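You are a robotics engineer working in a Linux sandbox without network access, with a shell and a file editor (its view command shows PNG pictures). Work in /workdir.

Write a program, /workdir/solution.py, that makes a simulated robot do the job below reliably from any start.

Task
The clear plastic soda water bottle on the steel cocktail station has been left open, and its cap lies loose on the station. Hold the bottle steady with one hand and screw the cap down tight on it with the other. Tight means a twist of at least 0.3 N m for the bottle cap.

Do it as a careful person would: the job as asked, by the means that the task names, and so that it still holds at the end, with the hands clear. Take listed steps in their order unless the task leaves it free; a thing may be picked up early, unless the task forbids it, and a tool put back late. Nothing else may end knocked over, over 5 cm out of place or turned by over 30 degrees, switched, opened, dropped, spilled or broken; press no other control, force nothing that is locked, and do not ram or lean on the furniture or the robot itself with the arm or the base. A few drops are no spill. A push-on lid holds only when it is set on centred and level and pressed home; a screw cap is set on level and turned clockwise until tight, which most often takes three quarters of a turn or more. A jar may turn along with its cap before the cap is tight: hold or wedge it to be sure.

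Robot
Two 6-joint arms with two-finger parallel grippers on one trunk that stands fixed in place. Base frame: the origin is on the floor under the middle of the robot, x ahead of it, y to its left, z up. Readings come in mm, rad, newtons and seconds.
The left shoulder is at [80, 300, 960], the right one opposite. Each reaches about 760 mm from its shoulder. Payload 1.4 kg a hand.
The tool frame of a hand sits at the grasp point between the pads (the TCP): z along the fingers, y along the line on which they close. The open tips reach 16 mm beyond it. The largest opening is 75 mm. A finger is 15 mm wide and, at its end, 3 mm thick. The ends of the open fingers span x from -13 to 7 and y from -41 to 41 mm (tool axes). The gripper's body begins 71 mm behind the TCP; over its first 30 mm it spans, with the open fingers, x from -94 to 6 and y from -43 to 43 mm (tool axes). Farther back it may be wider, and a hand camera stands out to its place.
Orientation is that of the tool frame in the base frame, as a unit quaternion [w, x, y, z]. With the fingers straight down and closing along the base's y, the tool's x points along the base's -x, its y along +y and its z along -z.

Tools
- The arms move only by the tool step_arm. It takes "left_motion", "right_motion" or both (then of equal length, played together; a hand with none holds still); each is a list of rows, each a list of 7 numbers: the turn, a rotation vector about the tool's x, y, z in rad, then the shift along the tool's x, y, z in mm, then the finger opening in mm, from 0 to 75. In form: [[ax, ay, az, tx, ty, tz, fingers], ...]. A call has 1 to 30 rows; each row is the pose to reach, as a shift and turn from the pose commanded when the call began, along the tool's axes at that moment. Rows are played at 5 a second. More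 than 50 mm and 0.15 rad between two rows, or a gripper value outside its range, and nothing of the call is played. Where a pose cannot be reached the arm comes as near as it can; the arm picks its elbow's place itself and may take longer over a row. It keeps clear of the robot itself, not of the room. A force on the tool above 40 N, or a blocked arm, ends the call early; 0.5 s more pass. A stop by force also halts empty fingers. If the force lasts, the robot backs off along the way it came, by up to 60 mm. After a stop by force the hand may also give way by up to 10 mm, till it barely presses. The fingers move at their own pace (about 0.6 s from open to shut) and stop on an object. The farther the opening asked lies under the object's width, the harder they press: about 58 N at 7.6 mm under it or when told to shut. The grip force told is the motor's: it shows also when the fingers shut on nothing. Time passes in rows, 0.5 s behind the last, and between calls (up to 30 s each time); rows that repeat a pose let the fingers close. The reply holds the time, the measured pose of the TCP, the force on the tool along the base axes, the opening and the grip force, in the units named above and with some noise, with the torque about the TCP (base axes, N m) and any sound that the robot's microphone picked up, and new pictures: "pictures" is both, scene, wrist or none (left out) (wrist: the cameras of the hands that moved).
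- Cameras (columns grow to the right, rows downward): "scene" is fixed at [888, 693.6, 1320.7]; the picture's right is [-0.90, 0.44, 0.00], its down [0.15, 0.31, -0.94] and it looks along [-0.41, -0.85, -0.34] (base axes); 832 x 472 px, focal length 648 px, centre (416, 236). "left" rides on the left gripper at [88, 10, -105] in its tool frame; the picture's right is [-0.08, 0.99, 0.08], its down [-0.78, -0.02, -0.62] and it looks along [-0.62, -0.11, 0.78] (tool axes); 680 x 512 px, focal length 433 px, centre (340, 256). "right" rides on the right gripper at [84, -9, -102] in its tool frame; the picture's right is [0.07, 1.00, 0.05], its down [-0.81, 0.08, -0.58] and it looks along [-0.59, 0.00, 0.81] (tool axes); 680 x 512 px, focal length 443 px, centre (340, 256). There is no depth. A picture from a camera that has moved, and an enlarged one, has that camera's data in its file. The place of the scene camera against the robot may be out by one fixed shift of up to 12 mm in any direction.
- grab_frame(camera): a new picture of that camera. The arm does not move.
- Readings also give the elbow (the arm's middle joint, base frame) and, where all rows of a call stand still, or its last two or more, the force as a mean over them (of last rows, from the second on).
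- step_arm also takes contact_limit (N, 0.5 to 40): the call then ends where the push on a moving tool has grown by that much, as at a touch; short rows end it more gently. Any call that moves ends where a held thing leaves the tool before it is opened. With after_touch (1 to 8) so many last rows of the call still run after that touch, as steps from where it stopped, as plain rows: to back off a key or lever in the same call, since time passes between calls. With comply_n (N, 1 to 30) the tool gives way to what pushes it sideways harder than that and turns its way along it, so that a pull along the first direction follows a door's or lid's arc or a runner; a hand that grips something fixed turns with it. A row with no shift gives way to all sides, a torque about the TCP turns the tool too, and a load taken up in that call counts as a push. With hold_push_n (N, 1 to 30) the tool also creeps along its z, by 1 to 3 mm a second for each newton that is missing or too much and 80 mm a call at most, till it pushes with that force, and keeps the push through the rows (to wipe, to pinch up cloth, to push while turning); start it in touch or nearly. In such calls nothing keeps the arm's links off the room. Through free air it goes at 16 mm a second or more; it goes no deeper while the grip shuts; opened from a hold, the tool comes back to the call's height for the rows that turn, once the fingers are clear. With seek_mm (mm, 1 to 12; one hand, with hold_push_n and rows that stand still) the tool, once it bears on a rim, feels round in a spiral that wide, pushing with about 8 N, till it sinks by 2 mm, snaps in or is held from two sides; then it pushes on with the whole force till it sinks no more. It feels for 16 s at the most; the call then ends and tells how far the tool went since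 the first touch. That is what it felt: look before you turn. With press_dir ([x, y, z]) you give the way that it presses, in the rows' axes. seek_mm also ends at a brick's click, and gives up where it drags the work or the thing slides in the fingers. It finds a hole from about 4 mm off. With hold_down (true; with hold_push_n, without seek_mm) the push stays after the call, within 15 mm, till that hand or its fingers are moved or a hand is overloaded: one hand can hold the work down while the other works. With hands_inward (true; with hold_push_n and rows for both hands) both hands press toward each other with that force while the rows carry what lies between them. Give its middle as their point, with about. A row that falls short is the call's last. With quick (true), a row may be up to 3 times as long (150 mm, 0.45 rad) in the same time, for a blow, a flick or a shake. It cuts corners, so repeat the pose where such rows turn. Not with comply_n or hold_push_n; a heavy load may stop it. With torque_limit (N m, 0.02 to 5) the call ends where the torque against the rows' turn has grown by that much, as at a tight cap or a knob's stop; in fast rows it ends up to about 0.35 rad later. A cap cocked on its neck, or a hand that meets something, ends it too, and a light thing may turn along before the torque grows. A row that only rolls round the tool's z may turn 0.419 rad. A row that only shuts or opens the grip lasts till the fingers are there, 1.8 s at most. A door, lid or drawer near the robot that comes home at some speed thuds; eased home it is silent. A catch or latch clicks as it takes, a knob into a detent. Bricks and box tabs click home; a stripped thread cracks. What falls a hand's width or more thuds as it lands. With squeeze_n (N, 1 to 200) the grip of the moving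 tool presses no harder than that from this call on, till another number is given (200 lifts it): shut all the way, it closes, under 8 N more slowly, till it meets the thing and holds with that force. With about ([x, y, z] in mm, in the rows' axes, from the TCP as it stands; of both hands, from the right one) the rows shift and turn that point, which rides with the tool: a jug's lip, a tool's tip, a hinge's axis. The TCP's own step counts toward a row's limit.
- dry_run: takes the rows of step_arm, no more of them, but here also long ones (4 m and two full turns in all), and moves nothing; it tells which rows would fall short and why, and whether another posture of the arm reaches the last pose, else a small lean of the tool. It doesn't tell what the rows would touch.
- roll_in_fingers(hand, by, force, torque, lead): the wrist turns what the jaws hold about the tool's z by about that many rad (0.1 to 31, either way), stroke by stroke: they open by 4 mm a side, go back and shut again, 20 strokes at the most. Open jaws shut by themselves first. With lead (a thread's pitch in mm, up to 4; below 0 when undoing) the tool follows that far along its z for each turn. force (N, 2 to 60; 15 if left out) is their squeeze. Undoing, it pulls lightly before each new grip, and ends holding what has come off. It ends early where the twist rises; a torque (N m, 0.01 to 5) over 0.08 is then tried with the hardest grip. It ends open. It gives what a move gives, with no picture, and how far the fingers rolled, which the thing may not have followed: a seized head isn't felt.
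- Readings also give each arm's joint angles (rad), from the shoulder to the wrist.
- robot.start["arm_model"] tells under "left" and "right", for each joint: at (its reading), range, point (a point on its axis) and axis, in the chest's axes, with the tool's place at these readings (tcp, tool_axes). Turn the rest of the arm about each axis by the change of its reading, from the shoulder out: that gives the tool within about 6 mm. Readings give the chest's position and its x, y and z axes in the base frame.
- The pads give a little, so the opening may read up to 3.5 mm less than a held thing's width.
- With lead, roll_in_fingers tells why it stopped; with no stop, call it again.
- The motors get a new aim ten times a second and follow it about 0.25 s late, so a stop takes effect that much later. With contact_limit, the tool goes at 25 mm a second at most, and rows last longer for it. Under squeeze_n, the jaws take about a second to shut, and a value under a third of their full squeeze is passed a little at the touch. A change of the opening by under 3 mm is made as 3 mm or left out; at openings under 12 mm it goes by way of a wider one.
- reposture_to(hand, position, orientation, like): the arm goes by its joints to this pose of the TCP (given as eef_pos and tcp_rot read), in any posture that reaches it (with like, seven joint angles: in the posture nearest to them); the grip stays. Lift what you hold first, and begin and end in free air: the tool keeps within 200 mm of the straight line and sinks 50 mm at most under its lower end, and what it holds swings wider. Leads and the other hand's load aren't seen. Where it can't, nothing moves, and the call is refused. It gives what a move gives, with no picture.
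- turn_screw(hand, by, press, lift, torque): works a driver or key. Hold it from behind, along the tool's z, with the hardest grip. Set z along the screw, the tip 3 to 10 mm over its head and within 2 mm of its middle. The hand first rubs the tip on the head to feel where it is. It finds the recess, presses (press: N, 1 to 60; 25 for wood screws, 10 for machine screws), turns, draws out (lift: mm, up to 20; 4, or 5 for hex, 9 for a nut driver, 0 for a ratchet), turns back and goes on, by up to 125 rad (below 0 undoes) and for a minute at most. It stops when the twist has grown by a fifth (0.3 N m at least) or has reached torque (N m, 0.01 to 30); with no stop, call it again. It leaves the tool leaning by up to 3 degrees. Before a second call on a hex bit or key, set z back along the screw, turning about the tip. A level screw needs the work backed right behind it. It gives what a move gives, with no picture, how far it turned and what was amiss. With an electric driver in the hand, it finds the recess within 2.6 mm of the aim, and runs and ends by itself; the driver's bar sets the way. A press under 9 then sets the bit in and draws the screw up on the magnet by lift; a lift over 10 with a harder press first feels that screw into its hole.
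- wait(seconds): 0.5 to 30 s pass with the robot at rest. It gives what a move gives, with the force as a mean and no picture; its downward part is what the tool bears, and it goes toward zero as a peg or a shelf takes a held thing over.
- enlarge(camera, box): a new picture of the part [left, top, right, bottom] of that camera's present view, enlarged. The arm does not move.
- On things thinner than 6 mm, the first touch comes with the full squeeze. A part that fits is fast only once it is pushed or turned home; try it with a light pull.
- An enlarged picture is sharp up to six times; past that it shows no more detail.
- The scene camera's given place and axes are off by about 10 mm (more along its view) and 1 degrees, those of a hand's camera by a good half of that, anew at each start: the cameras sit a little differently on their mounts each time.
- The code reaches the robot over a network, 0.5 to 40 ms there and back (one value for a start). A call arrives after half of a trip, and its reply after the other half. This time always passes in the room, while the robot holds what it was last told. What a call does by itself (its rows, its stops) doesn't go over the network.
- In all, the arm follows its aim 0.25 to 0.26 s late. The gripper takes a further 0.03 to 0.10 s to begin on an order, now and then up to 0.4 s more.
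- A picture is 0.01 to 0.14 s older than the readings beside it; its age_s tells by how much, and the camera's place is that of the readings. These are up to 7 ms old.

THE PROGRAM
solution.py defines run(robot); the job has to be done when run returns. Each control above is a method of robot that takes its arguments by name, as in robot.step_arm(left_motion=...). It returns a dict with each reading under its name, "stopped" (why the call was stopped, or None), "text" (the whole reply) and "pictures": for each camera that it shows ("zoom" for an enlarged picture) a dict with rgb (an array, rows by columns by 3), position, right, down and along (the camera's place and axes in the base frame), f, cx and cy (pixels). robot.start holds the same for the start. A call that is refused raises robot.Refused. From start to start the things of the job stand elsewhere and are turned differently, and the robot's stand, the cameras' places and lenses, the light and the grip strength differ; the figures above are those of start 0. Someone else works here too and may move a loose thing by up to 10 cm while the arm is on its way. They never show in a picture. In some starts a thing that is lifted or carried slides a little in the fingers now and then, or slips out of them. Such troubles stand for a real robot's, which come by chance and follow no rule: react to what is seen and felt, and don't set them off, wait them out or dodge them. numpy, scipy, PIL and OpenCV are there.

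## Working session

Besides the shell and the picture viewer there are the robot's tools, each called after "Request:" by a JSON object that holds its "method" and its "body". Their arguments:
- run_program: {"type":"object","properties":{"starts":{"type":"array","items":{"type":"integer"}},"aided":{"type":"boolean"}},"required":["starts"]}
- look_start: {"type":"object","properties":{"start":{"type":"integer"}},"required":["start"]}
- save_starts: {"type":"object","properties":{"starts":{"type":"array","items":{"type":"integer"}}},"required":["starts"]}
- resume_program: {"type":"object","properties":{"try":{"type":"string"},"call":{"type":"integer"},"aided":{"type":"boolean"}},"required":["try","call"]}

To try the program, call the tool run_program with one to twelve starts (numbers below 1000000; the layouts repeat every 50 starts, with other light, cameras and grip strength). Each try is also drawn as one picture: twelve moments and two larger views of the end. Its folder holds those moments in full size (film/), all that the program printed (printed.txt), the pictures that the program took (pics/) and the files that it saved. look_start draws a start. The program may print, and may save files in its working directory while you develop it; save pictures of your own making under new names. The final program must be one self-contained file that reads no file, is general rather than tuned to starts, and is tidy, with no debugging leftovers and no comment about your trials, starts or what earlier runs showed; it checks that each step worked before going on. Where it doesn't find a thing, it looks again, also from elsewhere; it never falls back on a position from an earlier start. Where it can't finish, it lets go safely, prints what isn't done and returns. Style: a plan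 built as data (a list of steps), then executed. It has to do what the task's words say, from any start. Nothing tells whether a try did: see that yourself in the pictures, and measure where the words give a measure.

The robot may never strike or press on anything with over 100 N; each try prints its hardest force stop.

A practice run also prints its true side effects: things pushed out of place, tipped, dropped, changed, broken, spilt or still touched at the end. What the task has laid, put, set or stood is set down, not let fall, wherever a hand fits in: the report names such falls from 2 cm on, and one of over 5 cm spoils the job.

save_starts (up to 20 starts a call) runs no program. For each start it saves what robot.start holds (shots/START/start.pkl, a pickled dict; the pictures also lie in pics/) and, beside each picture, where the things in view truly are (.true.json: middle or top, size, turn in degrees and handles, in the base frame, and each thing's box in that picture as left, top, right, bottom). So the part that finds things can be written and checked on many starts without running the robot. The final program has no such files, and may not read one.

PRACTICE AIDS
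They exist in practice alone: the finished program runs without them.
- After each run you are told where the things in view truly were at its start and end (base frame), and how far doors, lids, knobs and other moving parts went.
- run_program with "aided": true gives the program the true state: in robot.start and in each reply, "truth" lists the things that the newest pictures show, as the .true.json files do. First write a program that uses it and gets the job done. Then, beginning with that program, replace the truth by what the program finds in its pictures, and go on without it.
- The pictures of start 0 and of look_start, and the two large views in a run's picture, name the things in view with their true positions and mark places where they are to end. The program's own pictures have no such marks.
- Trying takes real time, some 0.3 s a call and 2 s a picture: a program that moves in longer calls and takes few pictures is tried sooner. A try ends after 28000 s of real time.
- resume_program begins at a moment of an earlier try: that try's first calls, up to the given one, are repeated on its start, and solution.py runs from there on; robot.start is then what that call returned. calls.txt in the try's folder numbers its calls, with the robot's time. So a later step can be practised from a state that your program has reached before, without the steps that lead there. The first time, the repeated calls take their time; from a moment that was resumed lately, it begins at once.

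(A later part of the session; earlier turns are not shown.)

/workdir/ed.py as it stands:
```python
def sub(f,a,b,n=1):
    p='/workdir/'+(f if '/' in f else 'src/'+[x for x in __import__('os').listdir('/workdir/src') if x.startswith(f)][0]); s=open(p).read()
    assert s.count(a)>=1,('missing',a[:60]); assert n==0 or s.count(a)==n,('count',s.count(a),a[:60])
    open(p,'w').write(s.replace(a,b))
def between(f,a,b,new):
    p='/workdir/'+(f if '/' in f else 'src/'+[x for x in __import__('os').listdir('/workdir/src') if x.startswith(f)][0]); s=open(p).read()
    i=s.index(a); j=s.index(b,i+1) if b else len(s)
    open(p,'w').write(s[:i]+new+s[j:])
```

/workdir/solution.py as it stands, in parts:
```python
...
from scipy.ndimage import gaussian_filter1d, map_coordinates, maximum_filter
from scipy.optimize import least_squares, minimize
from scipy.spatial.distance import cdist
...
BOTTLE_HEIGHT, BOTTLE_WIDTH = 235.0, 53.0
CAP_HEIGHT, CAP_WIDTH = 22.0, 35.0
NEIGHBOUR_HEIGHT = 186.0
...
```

Request:
{"method": "run_program", "body": {"starts": [40,41,42,43,44,45,46,47,48,49]}}

```text
start 40: the program ran to its end; ended at 228 s after 146 calls; force stops 0; side effects: none; picture: runs/033_start40/film.png
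truly, at the start (base frame, mm): soda water bottle middle [582.0, -47.0, 901.0], turned -3.0 degrees; still water bottle middle [607.0, -257.0, 876.0], turned -49.0 degrees; bottle cap middle [607.0, -257.0, 960.0], turned -49.0 degrees; lime juice bottle middle [622.0, -478.0, 871.0], turned -101.0 degrees; bottle cap middle [627.0, 62.0, 795.0], turned 40.0 degrees
truly, at the end (base frame, mm): soda water bottle middle [580.0, -44.0, 901.0], turned -1.0 degrees; bottle cap middle [607.0, -257.0, 960.0], turned -49.0 degrees; still water bottle middle [607.0, -257.0, 876.0], turned -49.0 degrees; bottle cap middle [580.0, -44.0, 1011.0], turned 84.0 degrees; lime juice bottle middle [622.0, -478.0, 871.0], turned -101.0 degrees
The cap is screwed on tight.

start 41: the program ran to its end; ended at 263 s after 170 calls; force stops 0; side effects: none; picture: runs/033_start41/film.png
truly, at the start (base frame, mm): soda water bottle middle [603.0, -87.0, 904.0], turned -95.0 degrees; lime juice bottle middle [585.0, -441.0, 874.0], turned -155.0 degrees; still water bottle middle [618.0, -199.0, 879.0], turned -46.0 degrees; bottle cap middle [618.0, -199.0, 963.0], turned -46.0 degrees; rinse tin middle [687.0, -411.0, 874.0], turned 102.0 degrees; bottle cap middle [643.0, 134.0, 798.0], turned 106.0 degrees; whisky bottle middle [656.0, -540.0, 917.0], turned 78.0 degrees
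truly, at the end (base frame, mm): soda water bottle middle [600.0, -84.0, 904.0], turned -94.0 degrees; bottle cap middle [618.0, -199.0, 963.0], turned -46.0 degrees; bottle cap middle [585.0, -441.0, 953.0], turned -155.0 degrees; bottle cap middle [600.0, -84.0, 1014.0], turned 149.0 degrees; still water bottle middle [618.0, -199.0, 879.0], turned -46.0 degrees; lime juice bottle middle [585.0, -441.0, 874.0], turned -155.0 degrees; bar spoon middle [676.0, -380.0, 962.0], turned -168.0 degrees; rinse tin middle [687.0, -411.0, 874.0], turned 102.0 degrees
The cap is screwed on tight.

start 42: the program ran to its end; ended at 257 s after 168 calls; force stops 0; side effects: none; picture: runs/033_start42/film.png
truly, at the start (base frame, mm): soda water bottle middle [590.0, -140.0, 890.0], turned -18.0 degrees; still water bottle middle [564.0, -233.0, 864.0], turned -137.0 degrees; bottle cap middle [564.0, -233.0, 949.0], turned -137.0 degrees; lime juice bottle middle [557.0, -472.0, 859.0], turned -69.0 degrees; bottle cap middle [557.0, -472.0, 939.0], turned -69.0 degrees; bottle cap middle [590.0, 84.0, 783.0], turned 31.0 degrees; rinse tin middle [717.0, -444.0, 860.0], turned 52.0 degrees
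truly, at the end (base frame, mm): soda water bottle middle [583.0, -137.0, 890.0], turned -36.0 degrees; bottle cap middle [564.0, -233.0, 949.0], turned -137.0 degrees; bottle cap middle [583.0, -137.0, 1000.0], turned 33.0 degrees; still water bottle middle [564.0, -233.0, 864.0], turned -137.0 degrees; bottle cap middle [557.0, -472.0, 939.0], turned -69.0 degrees; lime juice bottle middle [557.0, -472.0, 859.0], turned -69.0 degrees; bar spoon middle [733.0, -415.0, 948.0], turned 143.0 degrees
The cap is screwed on tight.

start 43: the program ran to its end; ended at 265 s after 180 calls; force stops 0; side effects: none; picture: runs/033_start43/film.png
truly, at the start (base frame, mm): soda water bottle middle [606.0, -92.0, 895.0], turned -128.0 degrees; still water bottle middle [645.0, -220.0, 869.0], turned -116.0 degrees; bottle cap middle [645.0, -220.0, 954.0], turned -116.0 degrees; lime juice bottle middle [649.0, -440.0, 865.0], turned -147.0 degrees; bottle cap middle [649.0, -440.0, 944.0], turned -147.0 degrees; bottle cap middle [657.0, 102.0, 788.0], turned 81.0 degrees; sugar syrup bottle middle [647.0, -560.0, 898.0], turned -109.0 degrees
truly, at the end (base frame, mm): soda water bottle middle [606.0, -92.0, 895.0], turned -131.0 degrees; bottle cap middle [645.0, -220.0, 954.0], turned -116.0 degrees; bottle cap middle [606.0, -92.0, 1005.0], turned 142.0 degrees; still water bottle middle [645.0, -220.0, 869.0], turned -116.0 degrees; bottle cap middle [649.0, -440.0, 944.0], turned -147.0 degrees; lime juice bottle middle [649.0, -440.0, 865.0], turned -147.0 degrees
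The cap is screwed on tight.

start 44: the program ran to its end; ended at 254 s after 171 calls; force stops 0; side effects: none; picture: runs/033_start44/film.png
truly, at the start (base frame, mm): soda water bottle middle [524.0, -93.0, 899.0], turned -61.0 degrees; still water bottle middle [481.0, -257.0, 874.0], turned -160.0 degrees; bottle cap middle [481.0, -257.0, 958.0], turned -160.0 degrees; lime juice bottle middle [451.0, -490.0, 869.0], turned -115.0 degrees; bottle cap middle [539.0, 58.0, 793.0], turned 72.0 degrees
truly, at the end (base frame, mm): soda water bottle middle [519.0, -90.0, 899.0], turned -60.0 degrees; bottle cap middle [481.0, -257.0, 958.0], turned -160.0 degrees; still water bottle middle [481.0, -257.0, 874.0], turned -160.0 degrees; bottle cap middle [519.0, -90.0, 1010.0], turned 152.0 degrees
The cap is screwed on tight.

start 45: the program ran to its end; ended at 245 s after 157 calls; force stops 0; side effects: none; picture: runs/033_start45/film.png
truly, at the start (base frame, mm): soda water bottle middle [547.0, -70.0, 897.0], turned -82.0 degrees; still water bottle middle [546.0, -248.0, 871.0], turned -65.0 degrees; bottle cap middle [546.0, -248.0, 956.0], turned -65.0 degrees; lime juice bottle middle [566.0, -483.0, 866.0], turned -44.0 degrees; bottle cap middle [566.0, -483.0, 946.0], turned -44.0 degrees; bottle cap middle [542.0, 82.0, 790.0], turned 82.0 degrees; sugar syrup bottle middle [573.0, -577.0, 899.0], turned -89.0 degrees; bottle cap middle [573.0, -577.0, 1013.0], turned -89.0 degrees; bar spoon middle [729.0, -413.0, 955.0], turned -174.0 degrees; whisky bottle middle [638.0, -579.0, 909.0], turned 92.0 degrees; rinse tin middle [737.0, -445.0, 867.0], turned 95.0 degrees; speed pourer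 middle [638.0, -579.0, 1066.0], turned 92.0 degrees; white rum bottle middle [700.0, -627.0, 936.0], turned 106.0 degrees
truly, at the end (base frame, mm): soda water bottle middle [544.0, -67.0, 897.0], turned -87.0 degrees; bottle cap middle [546.0, -248.0, 956.0], turned -65.0 degrees; still water bottle middle [546.0, -248.0, 871.0], turned -65.0 degrees; bottle cap middle [544.0, -67.0, 1007.0], turned 116.0 degrees; bottle cap middle [566.0, -483.0, 946.0], turned -44.0 degrees; lime juice bottle middle [566.0, -483.0, 866.0], turned -44.0 degrees; bottle cap middle [573.0, -577.0, 1013.0], turned -89.0 degrees; sugar syrup bottle middle [573.0, -577.0, 899.0], turned -89.0 degrees; speed pourer middle [638.0, -579.0, 1066.0], turned 92.0 degrees; bar spoon middle [729.0, -413.0, 955.0], turned -174.0 degrees
The cap is screwed on tight.

start 46: the program ran to its end; ended at 266 s after 170 calls; force stops 0; side effects: none; picture: runs/033_start46/film.png
truly, at the start (base frame, mm): soda water bottle middle [568.0, -171.0, 897.0], turned 24.0 degrees; still water bottle middle [554.0, -270.0, 871.0], turned -63.0 degrees; bottle cap middle [554.0, -270.0, 956.0], turned -63.0 degrees; bottle cap middle [624.0, 61.0, 790.0], turned 70.0 degrees
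truly, at the end (base frame, mm): soda water bottle middle [566.0, -166.0, 897.0], turned 18.0 degrees; bottle cap middle [554.0, -270.0, 956.0], turned -63.0 degrees; bottle cap middle [566.0, -166.0, 1007.0], turned 103.0 degrees; still water bottle middle [554.0, -270.0, 871.0], turned -63.0 degrees; rinse tin middle [647.0, -494.0, 867.0], turned 115.0 degrees
The cap is screwed on tight.

start 47: the program ran to its end; ended at 246 s after 158 calls; force stops 0; side effects: none; picture: runs/033_start47/film.png
truly, at the start (base frame, mm): soda water bottle middle [599.0, -33.0, 891.0], turned -149.0 degrees; still water bottle middle [601.0, -268.0, 866.0], turned -44.0 degrees; bottle cap middle [601.0, -268.0, 950.0], turned -44.0 degrees; lime juice bottle middle [616.0, -521.0, 861.0], turned -118.0 degrees; bottle cap middle [616.0, -521.0, 941.0], turned -118.0 degrees; bottle cap middle [610.0, 56.0, 785.0], turned 74.0 degrees; bar spoon middle [711.0, -447.0, 949.0], turned -121.0 degrees; rinse tin middle [741.0, -460.0, 861.0], turned 148.0 degrees; sugar syrup bottle middle [627.0, -610.0, 894.0], turned -137.0 degrees; whisky bottle middle [700.0, -615.0, 904.0], turned 127.0 degrees
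truly, at the end (base frame, mm): soda water bottle middle [598.0, -26.0, 891.0], turned -158.0 degrees; bottle cap middle [601.0, -268.0, 950.0], turned -44.0 degrees; still water bottle middle [601.0, -268.0, 866.0], turned -44.0 degrees; bottle cap middle [598.0, -26.0, 1002.0], turned 113.0 degrees; bottle cap middle [616.0, -521.0, 941.0], turned -118.0 degrees; lime juice bottle middle [616.0, -521.0, 861.0], turned -118.0 degrees; bar spoon middle [711.0, -447.0, 949.0], turned -121.0 degrees
The cap is screwed on tight.

start 48: the program ran to its end; ended at 266 s after 167 calls; force stops 0; side effects: none; picture: runs/033_start48/film.png
truly, at the start (base frame, mm): soda water bottle middle [587.0, -78.0, 903.0], turned -68.0 degrees; still water bottle middle [589.0, -298.0, 877.0], turned -66.0 degrees; bottle cap middle [589.0, -298.0, 962.0], turned -66.0 degrees; lime juice bottle middle [578.0, -525.0, 872.0], turned -120.0 degrees; bottle cap middle [578.0, -525.0, 952.0], turned -120.0 degrees; rinse tin middle [676.0, -518.0, 873.0], turned 43.0 degrees; bar spoon middle [696.0, -492.0, 961.0], turned 134.0 degrees; sugar syrup bottle middle [549.0, -627.0, 906.0], turned -136.0 degrees; bottle cap middle [660.0, 29.0, 796.0], turned 26.0 degrees; whisky bottle middle [623.0, -632.0, 915.0], turned 69.0 degrees
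truly, at the end (base frame, mm): soda water bottle middle [586.0, -78.0, 903.0], turned -82.0 degrees; bottle cap middle [589.0, -298.0, 962.0], turned -66.0 degrees; still water bottle middle [589.0, -298.0, 877.0], turned -66.0 degrees; bottle cap middle [586.0, -78.0, 1013.0], turned 69.0 degrees; bottle cap middle [578.0, -525.0, 952.0], turned -120.0 degrees; lime juice bottle middle [578.0, -525.0, 872.0], turned -120.0 degrees; bar spoon middle [696.0, -492.0, 961.0], turned 134.0 degrees
The cap is screwed on tight.

start 49: the program ran to its end; ended at 243 s after 154 calls; force stops 0; side effects: none; picture: runs/033_start49/film.png
truly, at the start (base frame, mm): soda water bottle middle [537.0, -49.0, 892.0], turned 178.0 degrees; still water bottle middle [486.0, -298.0, 866.0], turned -73.0 degrees; bottle cap middle [486.0, -298.0, 951.0], turned -73.0 degrees; lime juice bottle middle [501.0, -531.0, 862.0], turned -134.0 degrees; bottle cap middle [526.0, 33.0, 785.0], turned 110.0 degrees
truly, at the end (base frame, mm): soda water bottle middle [534.0, -47.0, 892.0], turned -179.0 degrees; bottle cap middle [486.0, -298.0, 951.0], turned -73.0 degrees; still water bottle middle [486.0, -298.0, 866.0], turned -73.0 degrees; bottle cap middle [534.0, -47.0, 1002.0], turned -175.0 degrees; bar spoon middle [593.0, -472.0, 950.0], turned -171.0 degrees; rinse tin middle [603.0, -503.0, 862.0], turned 99.0 degrees
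The cap is screwed on tight.
```

View /workdir/runs/033_start42/film.png

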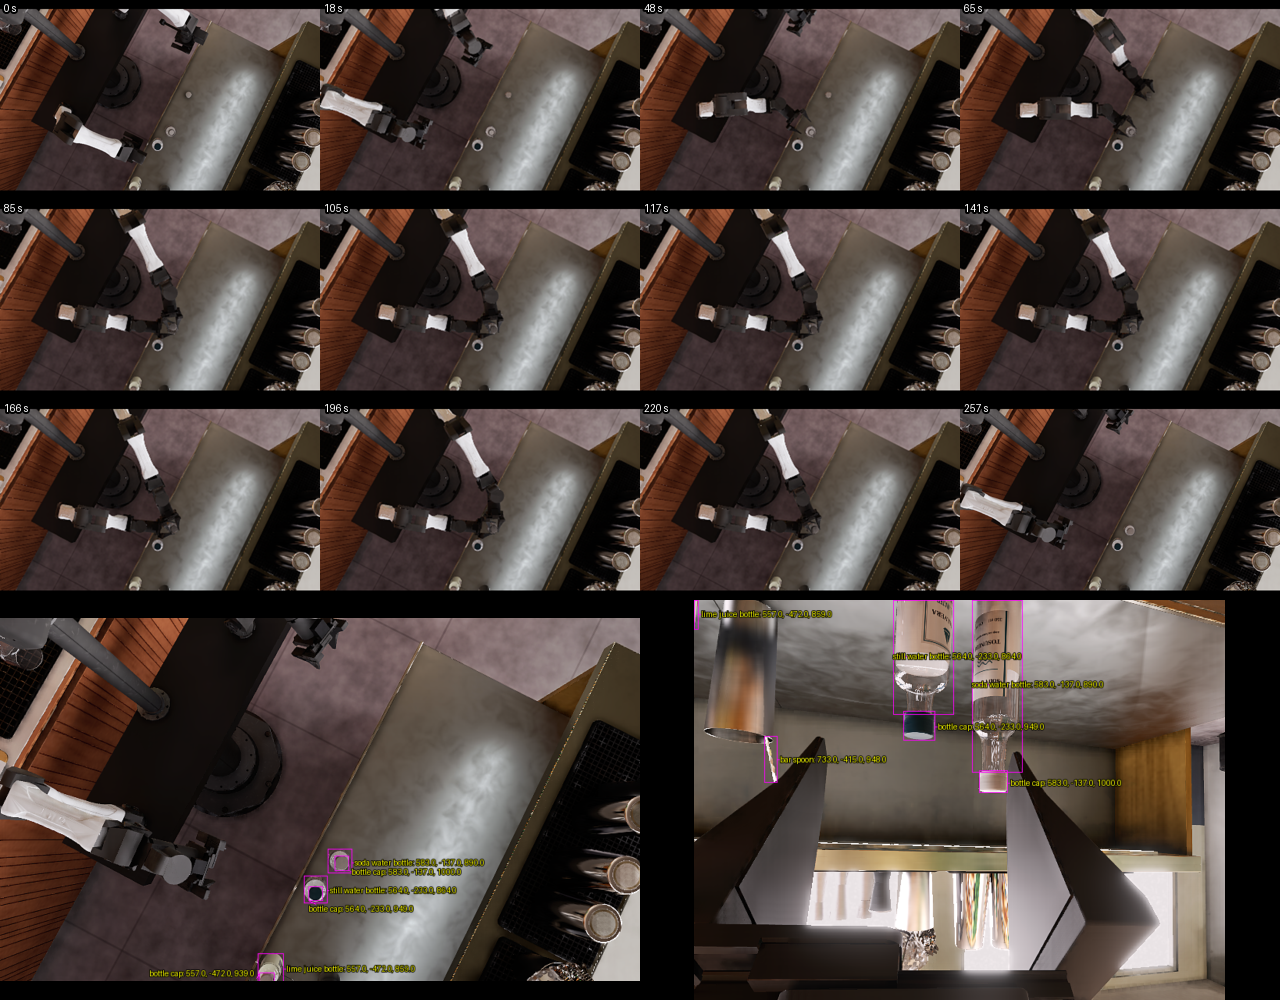

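```bash
cd /workdir && PYTHONPATH=/workdir python3 - <<'E'
from ed import *
sub('a_','import least_squares, minimize','import minimize')
sub('a_','CAP_HEIGHT, CAP_WIDTH = 22.0, 35.0','CAP_WIDTH = 35.0')
E
cat src/*.py > solution.py; python3 -c "import solution"; diff solution.py runs/033_start40/solution.py; cp -r src dev/src_034
```

```text
14c14
< from scipy.optimize import minimize
---
> from scipy.optimize import least_squares, minimize
22c22
< CAP_WIDTH = 35.0
---
> CAP_HEIGHT, CAP_WIDTH = 22.0, 35.0
```

Request:
{"method": "run_program", "body": {"starts": [2040,2041,2042,2043,2044,2045,2046,2047,2048,2049]}}

```text
start 2040: the program ran to its end; ended at 233 s after 146 calls; force stops 0; side effects: none; picture: runs/034_start2040/film.png
truly, at the start (base frame, mm): soda water bottle middle [582.0, -47.0, 901.0], turned -3.0 degrees; still water bottle middle [607.0, -257.0, 876.0], turned -49.0 degrees; bottle cap middle [607.0, -257.0, 960.0], turned -49.0 degrees; lime juice bottle middle [622.0, -478.0, 871.0], turned -101.0 degrees; bottle cap middle [622.0, -478.0, 950.0], turned -101.0 degrees; bottle cap middle [627.0, 62.0, 795.0], turned 40.0 degrees; sugar syrup bottle middle [632.0, -602.0, 904.0], turned -151.0 degrees; whisky bottle middle [708.0, -583.0, 914.0], turned 88.0 degrees
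truly, at the end (base frame, mm): soda water bottle middle [581.0, -43.0, 901.0], turned -1.0 degrees; bottle cap middle [607.0, -257.0, 960.0], turned -49.0 degrees; still water bottle middle [607.0, -257.0, 876.0], turned -49.0 degrees; bottle cap middle [581.0, -43.0, 1011.0], turned 95.0 degrees; bottle cap middle [622.0, -478.0, 950.0], turned -101.0 degrees; lime juice bottle middle [622.0, -478.0, 871.0], turned -101.0 degrees
The cap is screwed on tight.

start 2041: the program ran to its end; ended at 261 s after 173 calls; force stops 0; side effects: none; picture: runs/034_start2041/film.png
truly, at the start (base frame, mm): soda water bottle middle [603.0, -87.0, 904.0], turned -95.0 degrees; still water bottle middle [618.0, -199.0, 879.0], turned -46.0 degrees; bottle cap middle [618.0, -199.0, 963.0], turned -46.0 degrees; bottle cap middle [643.0, 134.0, 798.0], turned 106.0 degrees
truly, at the end (base frame, mm): soda water bottle middle [599.0, -84.0, 904.0], turned -93.0 degrees; bottle cap middle [618.0, -199.0, 963.0], turned -46.0 degrees; bottle cap middle [585.0, -441.0, 953.0], turned -155.0 degrees; bottle cap middle [599.0, -84.0, 1014.0], turned 147.0 degrees; still water bottle middle [618.0, -199.0, 879.0], turned -46.0 degrees; lime juice bottle middle [585.0, -441.0, 874.0], turned -155.0 degrees; bar spoon middle [676.0, -380.0, 962.0], turned -168.0 degrees; rinse tin middle [687.0, -411.0, 874.0], turned 102.0 degrees
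The cap is screwed on tight.

start 2042: the program ran to its end; ended at 251 s after 160 calls; force stops 0; side effects: none; picture: runs/034_start2042/film.png
truly, at the start (base frame, mm): soda water bottle middle [590.0, -140.0, 890.0], turned -18.0 degrees; still water bottle middle [564.0, -233.0, 864.0], turned -137.0 degrees; bottle cap middle [564.0, -233.0, 949.0], turned -137.0 degrees; lime juice bottle middle [557.0, -472.0, 859.0], turned -69.0 degrees; bottle cap middle [590.0, 84.0, 783.0], turned 31.0 degrees
truly, at the end (base frame, mm): soda water bottle middle [589.0, -141.0, 890.0], turned -22.0 degrees; bottle cap middle [564.0, -233.0, 949.0], turned -137.0 degrees; bottle cap middle [589.0, -141.0, 1000.0], turned 36.0 degrees; still water bottle middle [564.0, -233.0, 864.0], turned -137.0 degrees; bottle cap middle [557.0, -472.0, 939.0], turned -69.0 degrees; lime juice bottle middle [557.0, -472.0, 859.0], turned -69.0 degrees; bar spoon middle [733.0, -415.0, 948.0], turned 143.0 degrees
The cap is screwed on tight.

start 2043: the program ran to its end; ended at 258 s after 159 calls; force stops 0; side effects: none; picture: runs/034_start2043/film.png
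truly, at the start (base frame, mm): soda water bottle middle [606.0, -92.0, 895.0], turned -128.0 degrees; still water bottle middle [645.0, -220.0, 869.0], turned -116.0 degrees; bottle cap middle [645.0, -220.0, 954.0], turned -116.0 degrees; bottle cap middle [657.0, 102.0, 788.0], turned 81.0 degrees
truly, at the end (base frame, mm): soda water bottle middle [607.0, -91.0, 895.0], turned -132.0 degrees; bottle cap middle [645.0, -220.0, 954.0], turned -116.0 degrees; bottle cap middle [607.0, -91.0, 1005.0], turned 140.0 degrees; still water bottle middle [645.0, -220.0, 869.0], turned -116.0 degrees; bottle cap middle [649.0, -440.0, 944.0], turned -147.0 degrees; lime juice bottle middle [649.0, -440.0, 865.0], turned -147.0 degrees
The cap is screwed on tight.

start 2044: the program ran to its end; ended at 249 s after 158 calls; force stops 0; side effects: none; picture: runs/034_start2044/film.png
truly, at the start (base frame, mm): soda water bottle middle [524.0, -93.0, 899.0], turned -61.0 degrees; still water bottle middle [481.0, -257.0, 874.0], turned -160.0 degrees; bottle cap middle [481.0, -257.0, 958.0], turned -160.0 degrees; lime juice bottle middle [451.0, -490.0, 869.0], turned -115.0 degrees; bottle cap middle [451.0, -490.0, 949.0], turned -115.0 degrees; bottle cap middle [539.0, 58.0, 793.0], turned 72.0 degrees
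truly, at the end (base frame, mm): soda water bottle middle [520.0, -91.0, 899.0], turned -58.0 degrees; bottle cap middle [481.0, -257.0, 958.0], turned -160.0 degrees; still water bottle middle [481.0, -257.0, 874.0], turned -160.0 degrees; bottle cap middle [520.0, -91.0, 1010.0], turned 146.0 degrees; bottle cap middle [451.0, -490.0, 949.0], turned -115.0 degrees; lime juice bottle middle [451.0, -490.0, 869.0], turned -115.0 degrees
The cap is screwed on tight.

start 2045: the program ran to its end; ended at 251 s after 159 calls; force stops 0; side effects: none; picture: runs/034_start2045/film.png
truly, at the start (base frame, mm): soda water bottle middle [547.0, -70.0, 897.0], turned -82.0 degrees; still water bottle middle [546.0, -248.0, 871.0], turned -65.0 degrees; bottle cap middle [546.0, -248.0, 956.0], turned -65.0 degrees; lime juice bottle middle [566.0, -483.0, 866.0], turned -44.0 degrees; bottle cap middle [542.0, 82.0, 790.0], turned 82.0 degrees
truly, at the end (base frame, mm): soda water bottle middle [544.0, -66.0, 897.0], turned -87.0 degrees; bottle cap middle [546.0, -248.0, 956.0], turned -65.0 degrees; still water bottle middle [546.0, -248.0, 871.0], turned -65.0 degrees; bottle cap middle [544.0, -66.0, 1007.0], turned 134.0 degrees; bottle cap middle [566.0, -483.0, 946.0], turned -44.0 degrees; lime juice bottle middle [566.0, -483.0, 866.0], turned -44.0 degrees; bar spoon middle [729.0, -413.0, 955.0], turned -174.0 degrees
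The cap is screwed on tight.

start 2046: the program ran to its end; ended at 279 s after 182 calls; force stops 0; side effects: none; picture: runs/034_start2046/film.png
truly, at the start (base frame, mm): soda water bottle middle [568.0, -171.0, 897.0], turned 24.0 degrees; still water bottle middle [554.0, -270.0, 871.0], turned -63.0 degrees; bottle cap middle [554.0, -270.0, 956.0], turned -63.0 degrees; lime juice bottle middle [549.0, -512.0, 866.0], turned -85.0 degrees; rinse tin middle [647.0, -494.0, 867.0], turned 115.0 degrees; bottle cap middle [624.0, 61.0, 790.0], turned 70.0 degrees
truly, at the end (base frame, mm): soda water bottle middle [566.0, -169.0, 897.0], turned 16.0 degrees; bottle cap middle [554.0, -270.0, 956.0], turned -63.0 degrees; bottle cap middle [566.0, -169.0, 1007.0], turned 93.0 degrees; still water bottle middle [554.0, -270.0, 871.0], turned -63.0 degrees; bar spoon middle [628.0, -466.0, 955.0], turned -154.0 degrees; rinse tin middle [647.0, -494.0, 867.0], turned 115.0 degrees
The cap is screwed on tight.

start 2047: the program ran to its end; ended at 267 s after 166 calls; force stops 0; side effects: none; picture: runs/034_start2047/film.png
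truly, at the start (base frame, mm): soda water bottle middle [599.0, -33.0, 891.0], turned -149.0 degrees; still water bottle middle [601.0, -268.0, 866.0], turned -44.0 degrees; bottle cap middle [601.0, -268.0, 950.0], turned -44.0 degrees; lime juice bottle middle [616.0, -521.0, 861.0], turned -118.0 degrees; bottle cap middle [610.0, 56.0, 785.0], turned 74.0 degrees
truly, at the end (base frame, mm): soda water bottle middle [597.0, -28.0, 891.0], turned -150.0 degrees; bottle cap middle [601.0, -268.0, 950.0], turned -44.0 degrees; still water bottle middle [601.0, -268.0, 866.0], turned -44.0 degrees; bottle cap middle [597.0, -28.0, 1002.0], turned 137.0 degrees; lime juice bottle middle [616.0, -521.0, 861.0], turned -118.0 degrees; bar spoon middle [711.0, -447.0, 949.0], turned -121.0 degrees
The cap is screwed on tight.

start 2048: the program ran to its end; ended at 263 s after 167 calls; force stops 0; side effects: none; picture: runs/034_start2048/film.png
truly, at the start (base frame, mm): soda water bottle middle [587.0, -78.0, 903.0], turned -68.0 degrees; still water bottle middle [589.0, -298.0, 877.0], turned -66.0 degrees; bottle cap middle [589.0, -298.0, 962.0], turned -66.0 degrees; bottle cap middle [660.0, 29.0, 796.0], turned 26.0 degrees
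truly, at the end (base frame, mm): soda water bottle middle [585.0, -82.0, 903.0], turned -82.0 degrees; bottle cap middle [589.0, -298.0, 962.0], turned -66.0 degrees; still water bottle middle [589.0, -298.0, 877.0], turned -66.0 degrees; bottle cap middle [585.0, -82.0, 1013.0], turned 84.0 degrees
The cap is screwed on tight.

start 2049: the program ran to its end; ended at 257 s after 160 calls; force stops 0; side effects: none; picture: runs/034_start2049/film.png
truly, at the start (base frame, mm): soda water bottle middle [537.0, -49.0, 892.0], turned 178.0 degrees; still water bottle middle [486.0, -298.0, 866.0], turned -73.0 degrees; bottle cap middle [486.0, -298.0, 951.0], turned -73.0 degrees; bottle cap middle [526.0, 33.0, 785.0], turned 110.0 degrees
truly, at the end (base frame, mm): soda water bottle middle [532.0, -45.0, 892.0], turned -177.0 degrees; bottle cap middle [486.0, -298.0, 951.0], turned -73.0 degrees; still water bottle middle [486.0, -298.0, 866.0], turned -73.0 degrees; bottle cap middle [532.0, -45.0, 1002.0], turned 178.0 degrees; rinse tin middle [603.0, -503.0, 862.0], turned 99.0 degrees
The cap is screwed on tight.
```

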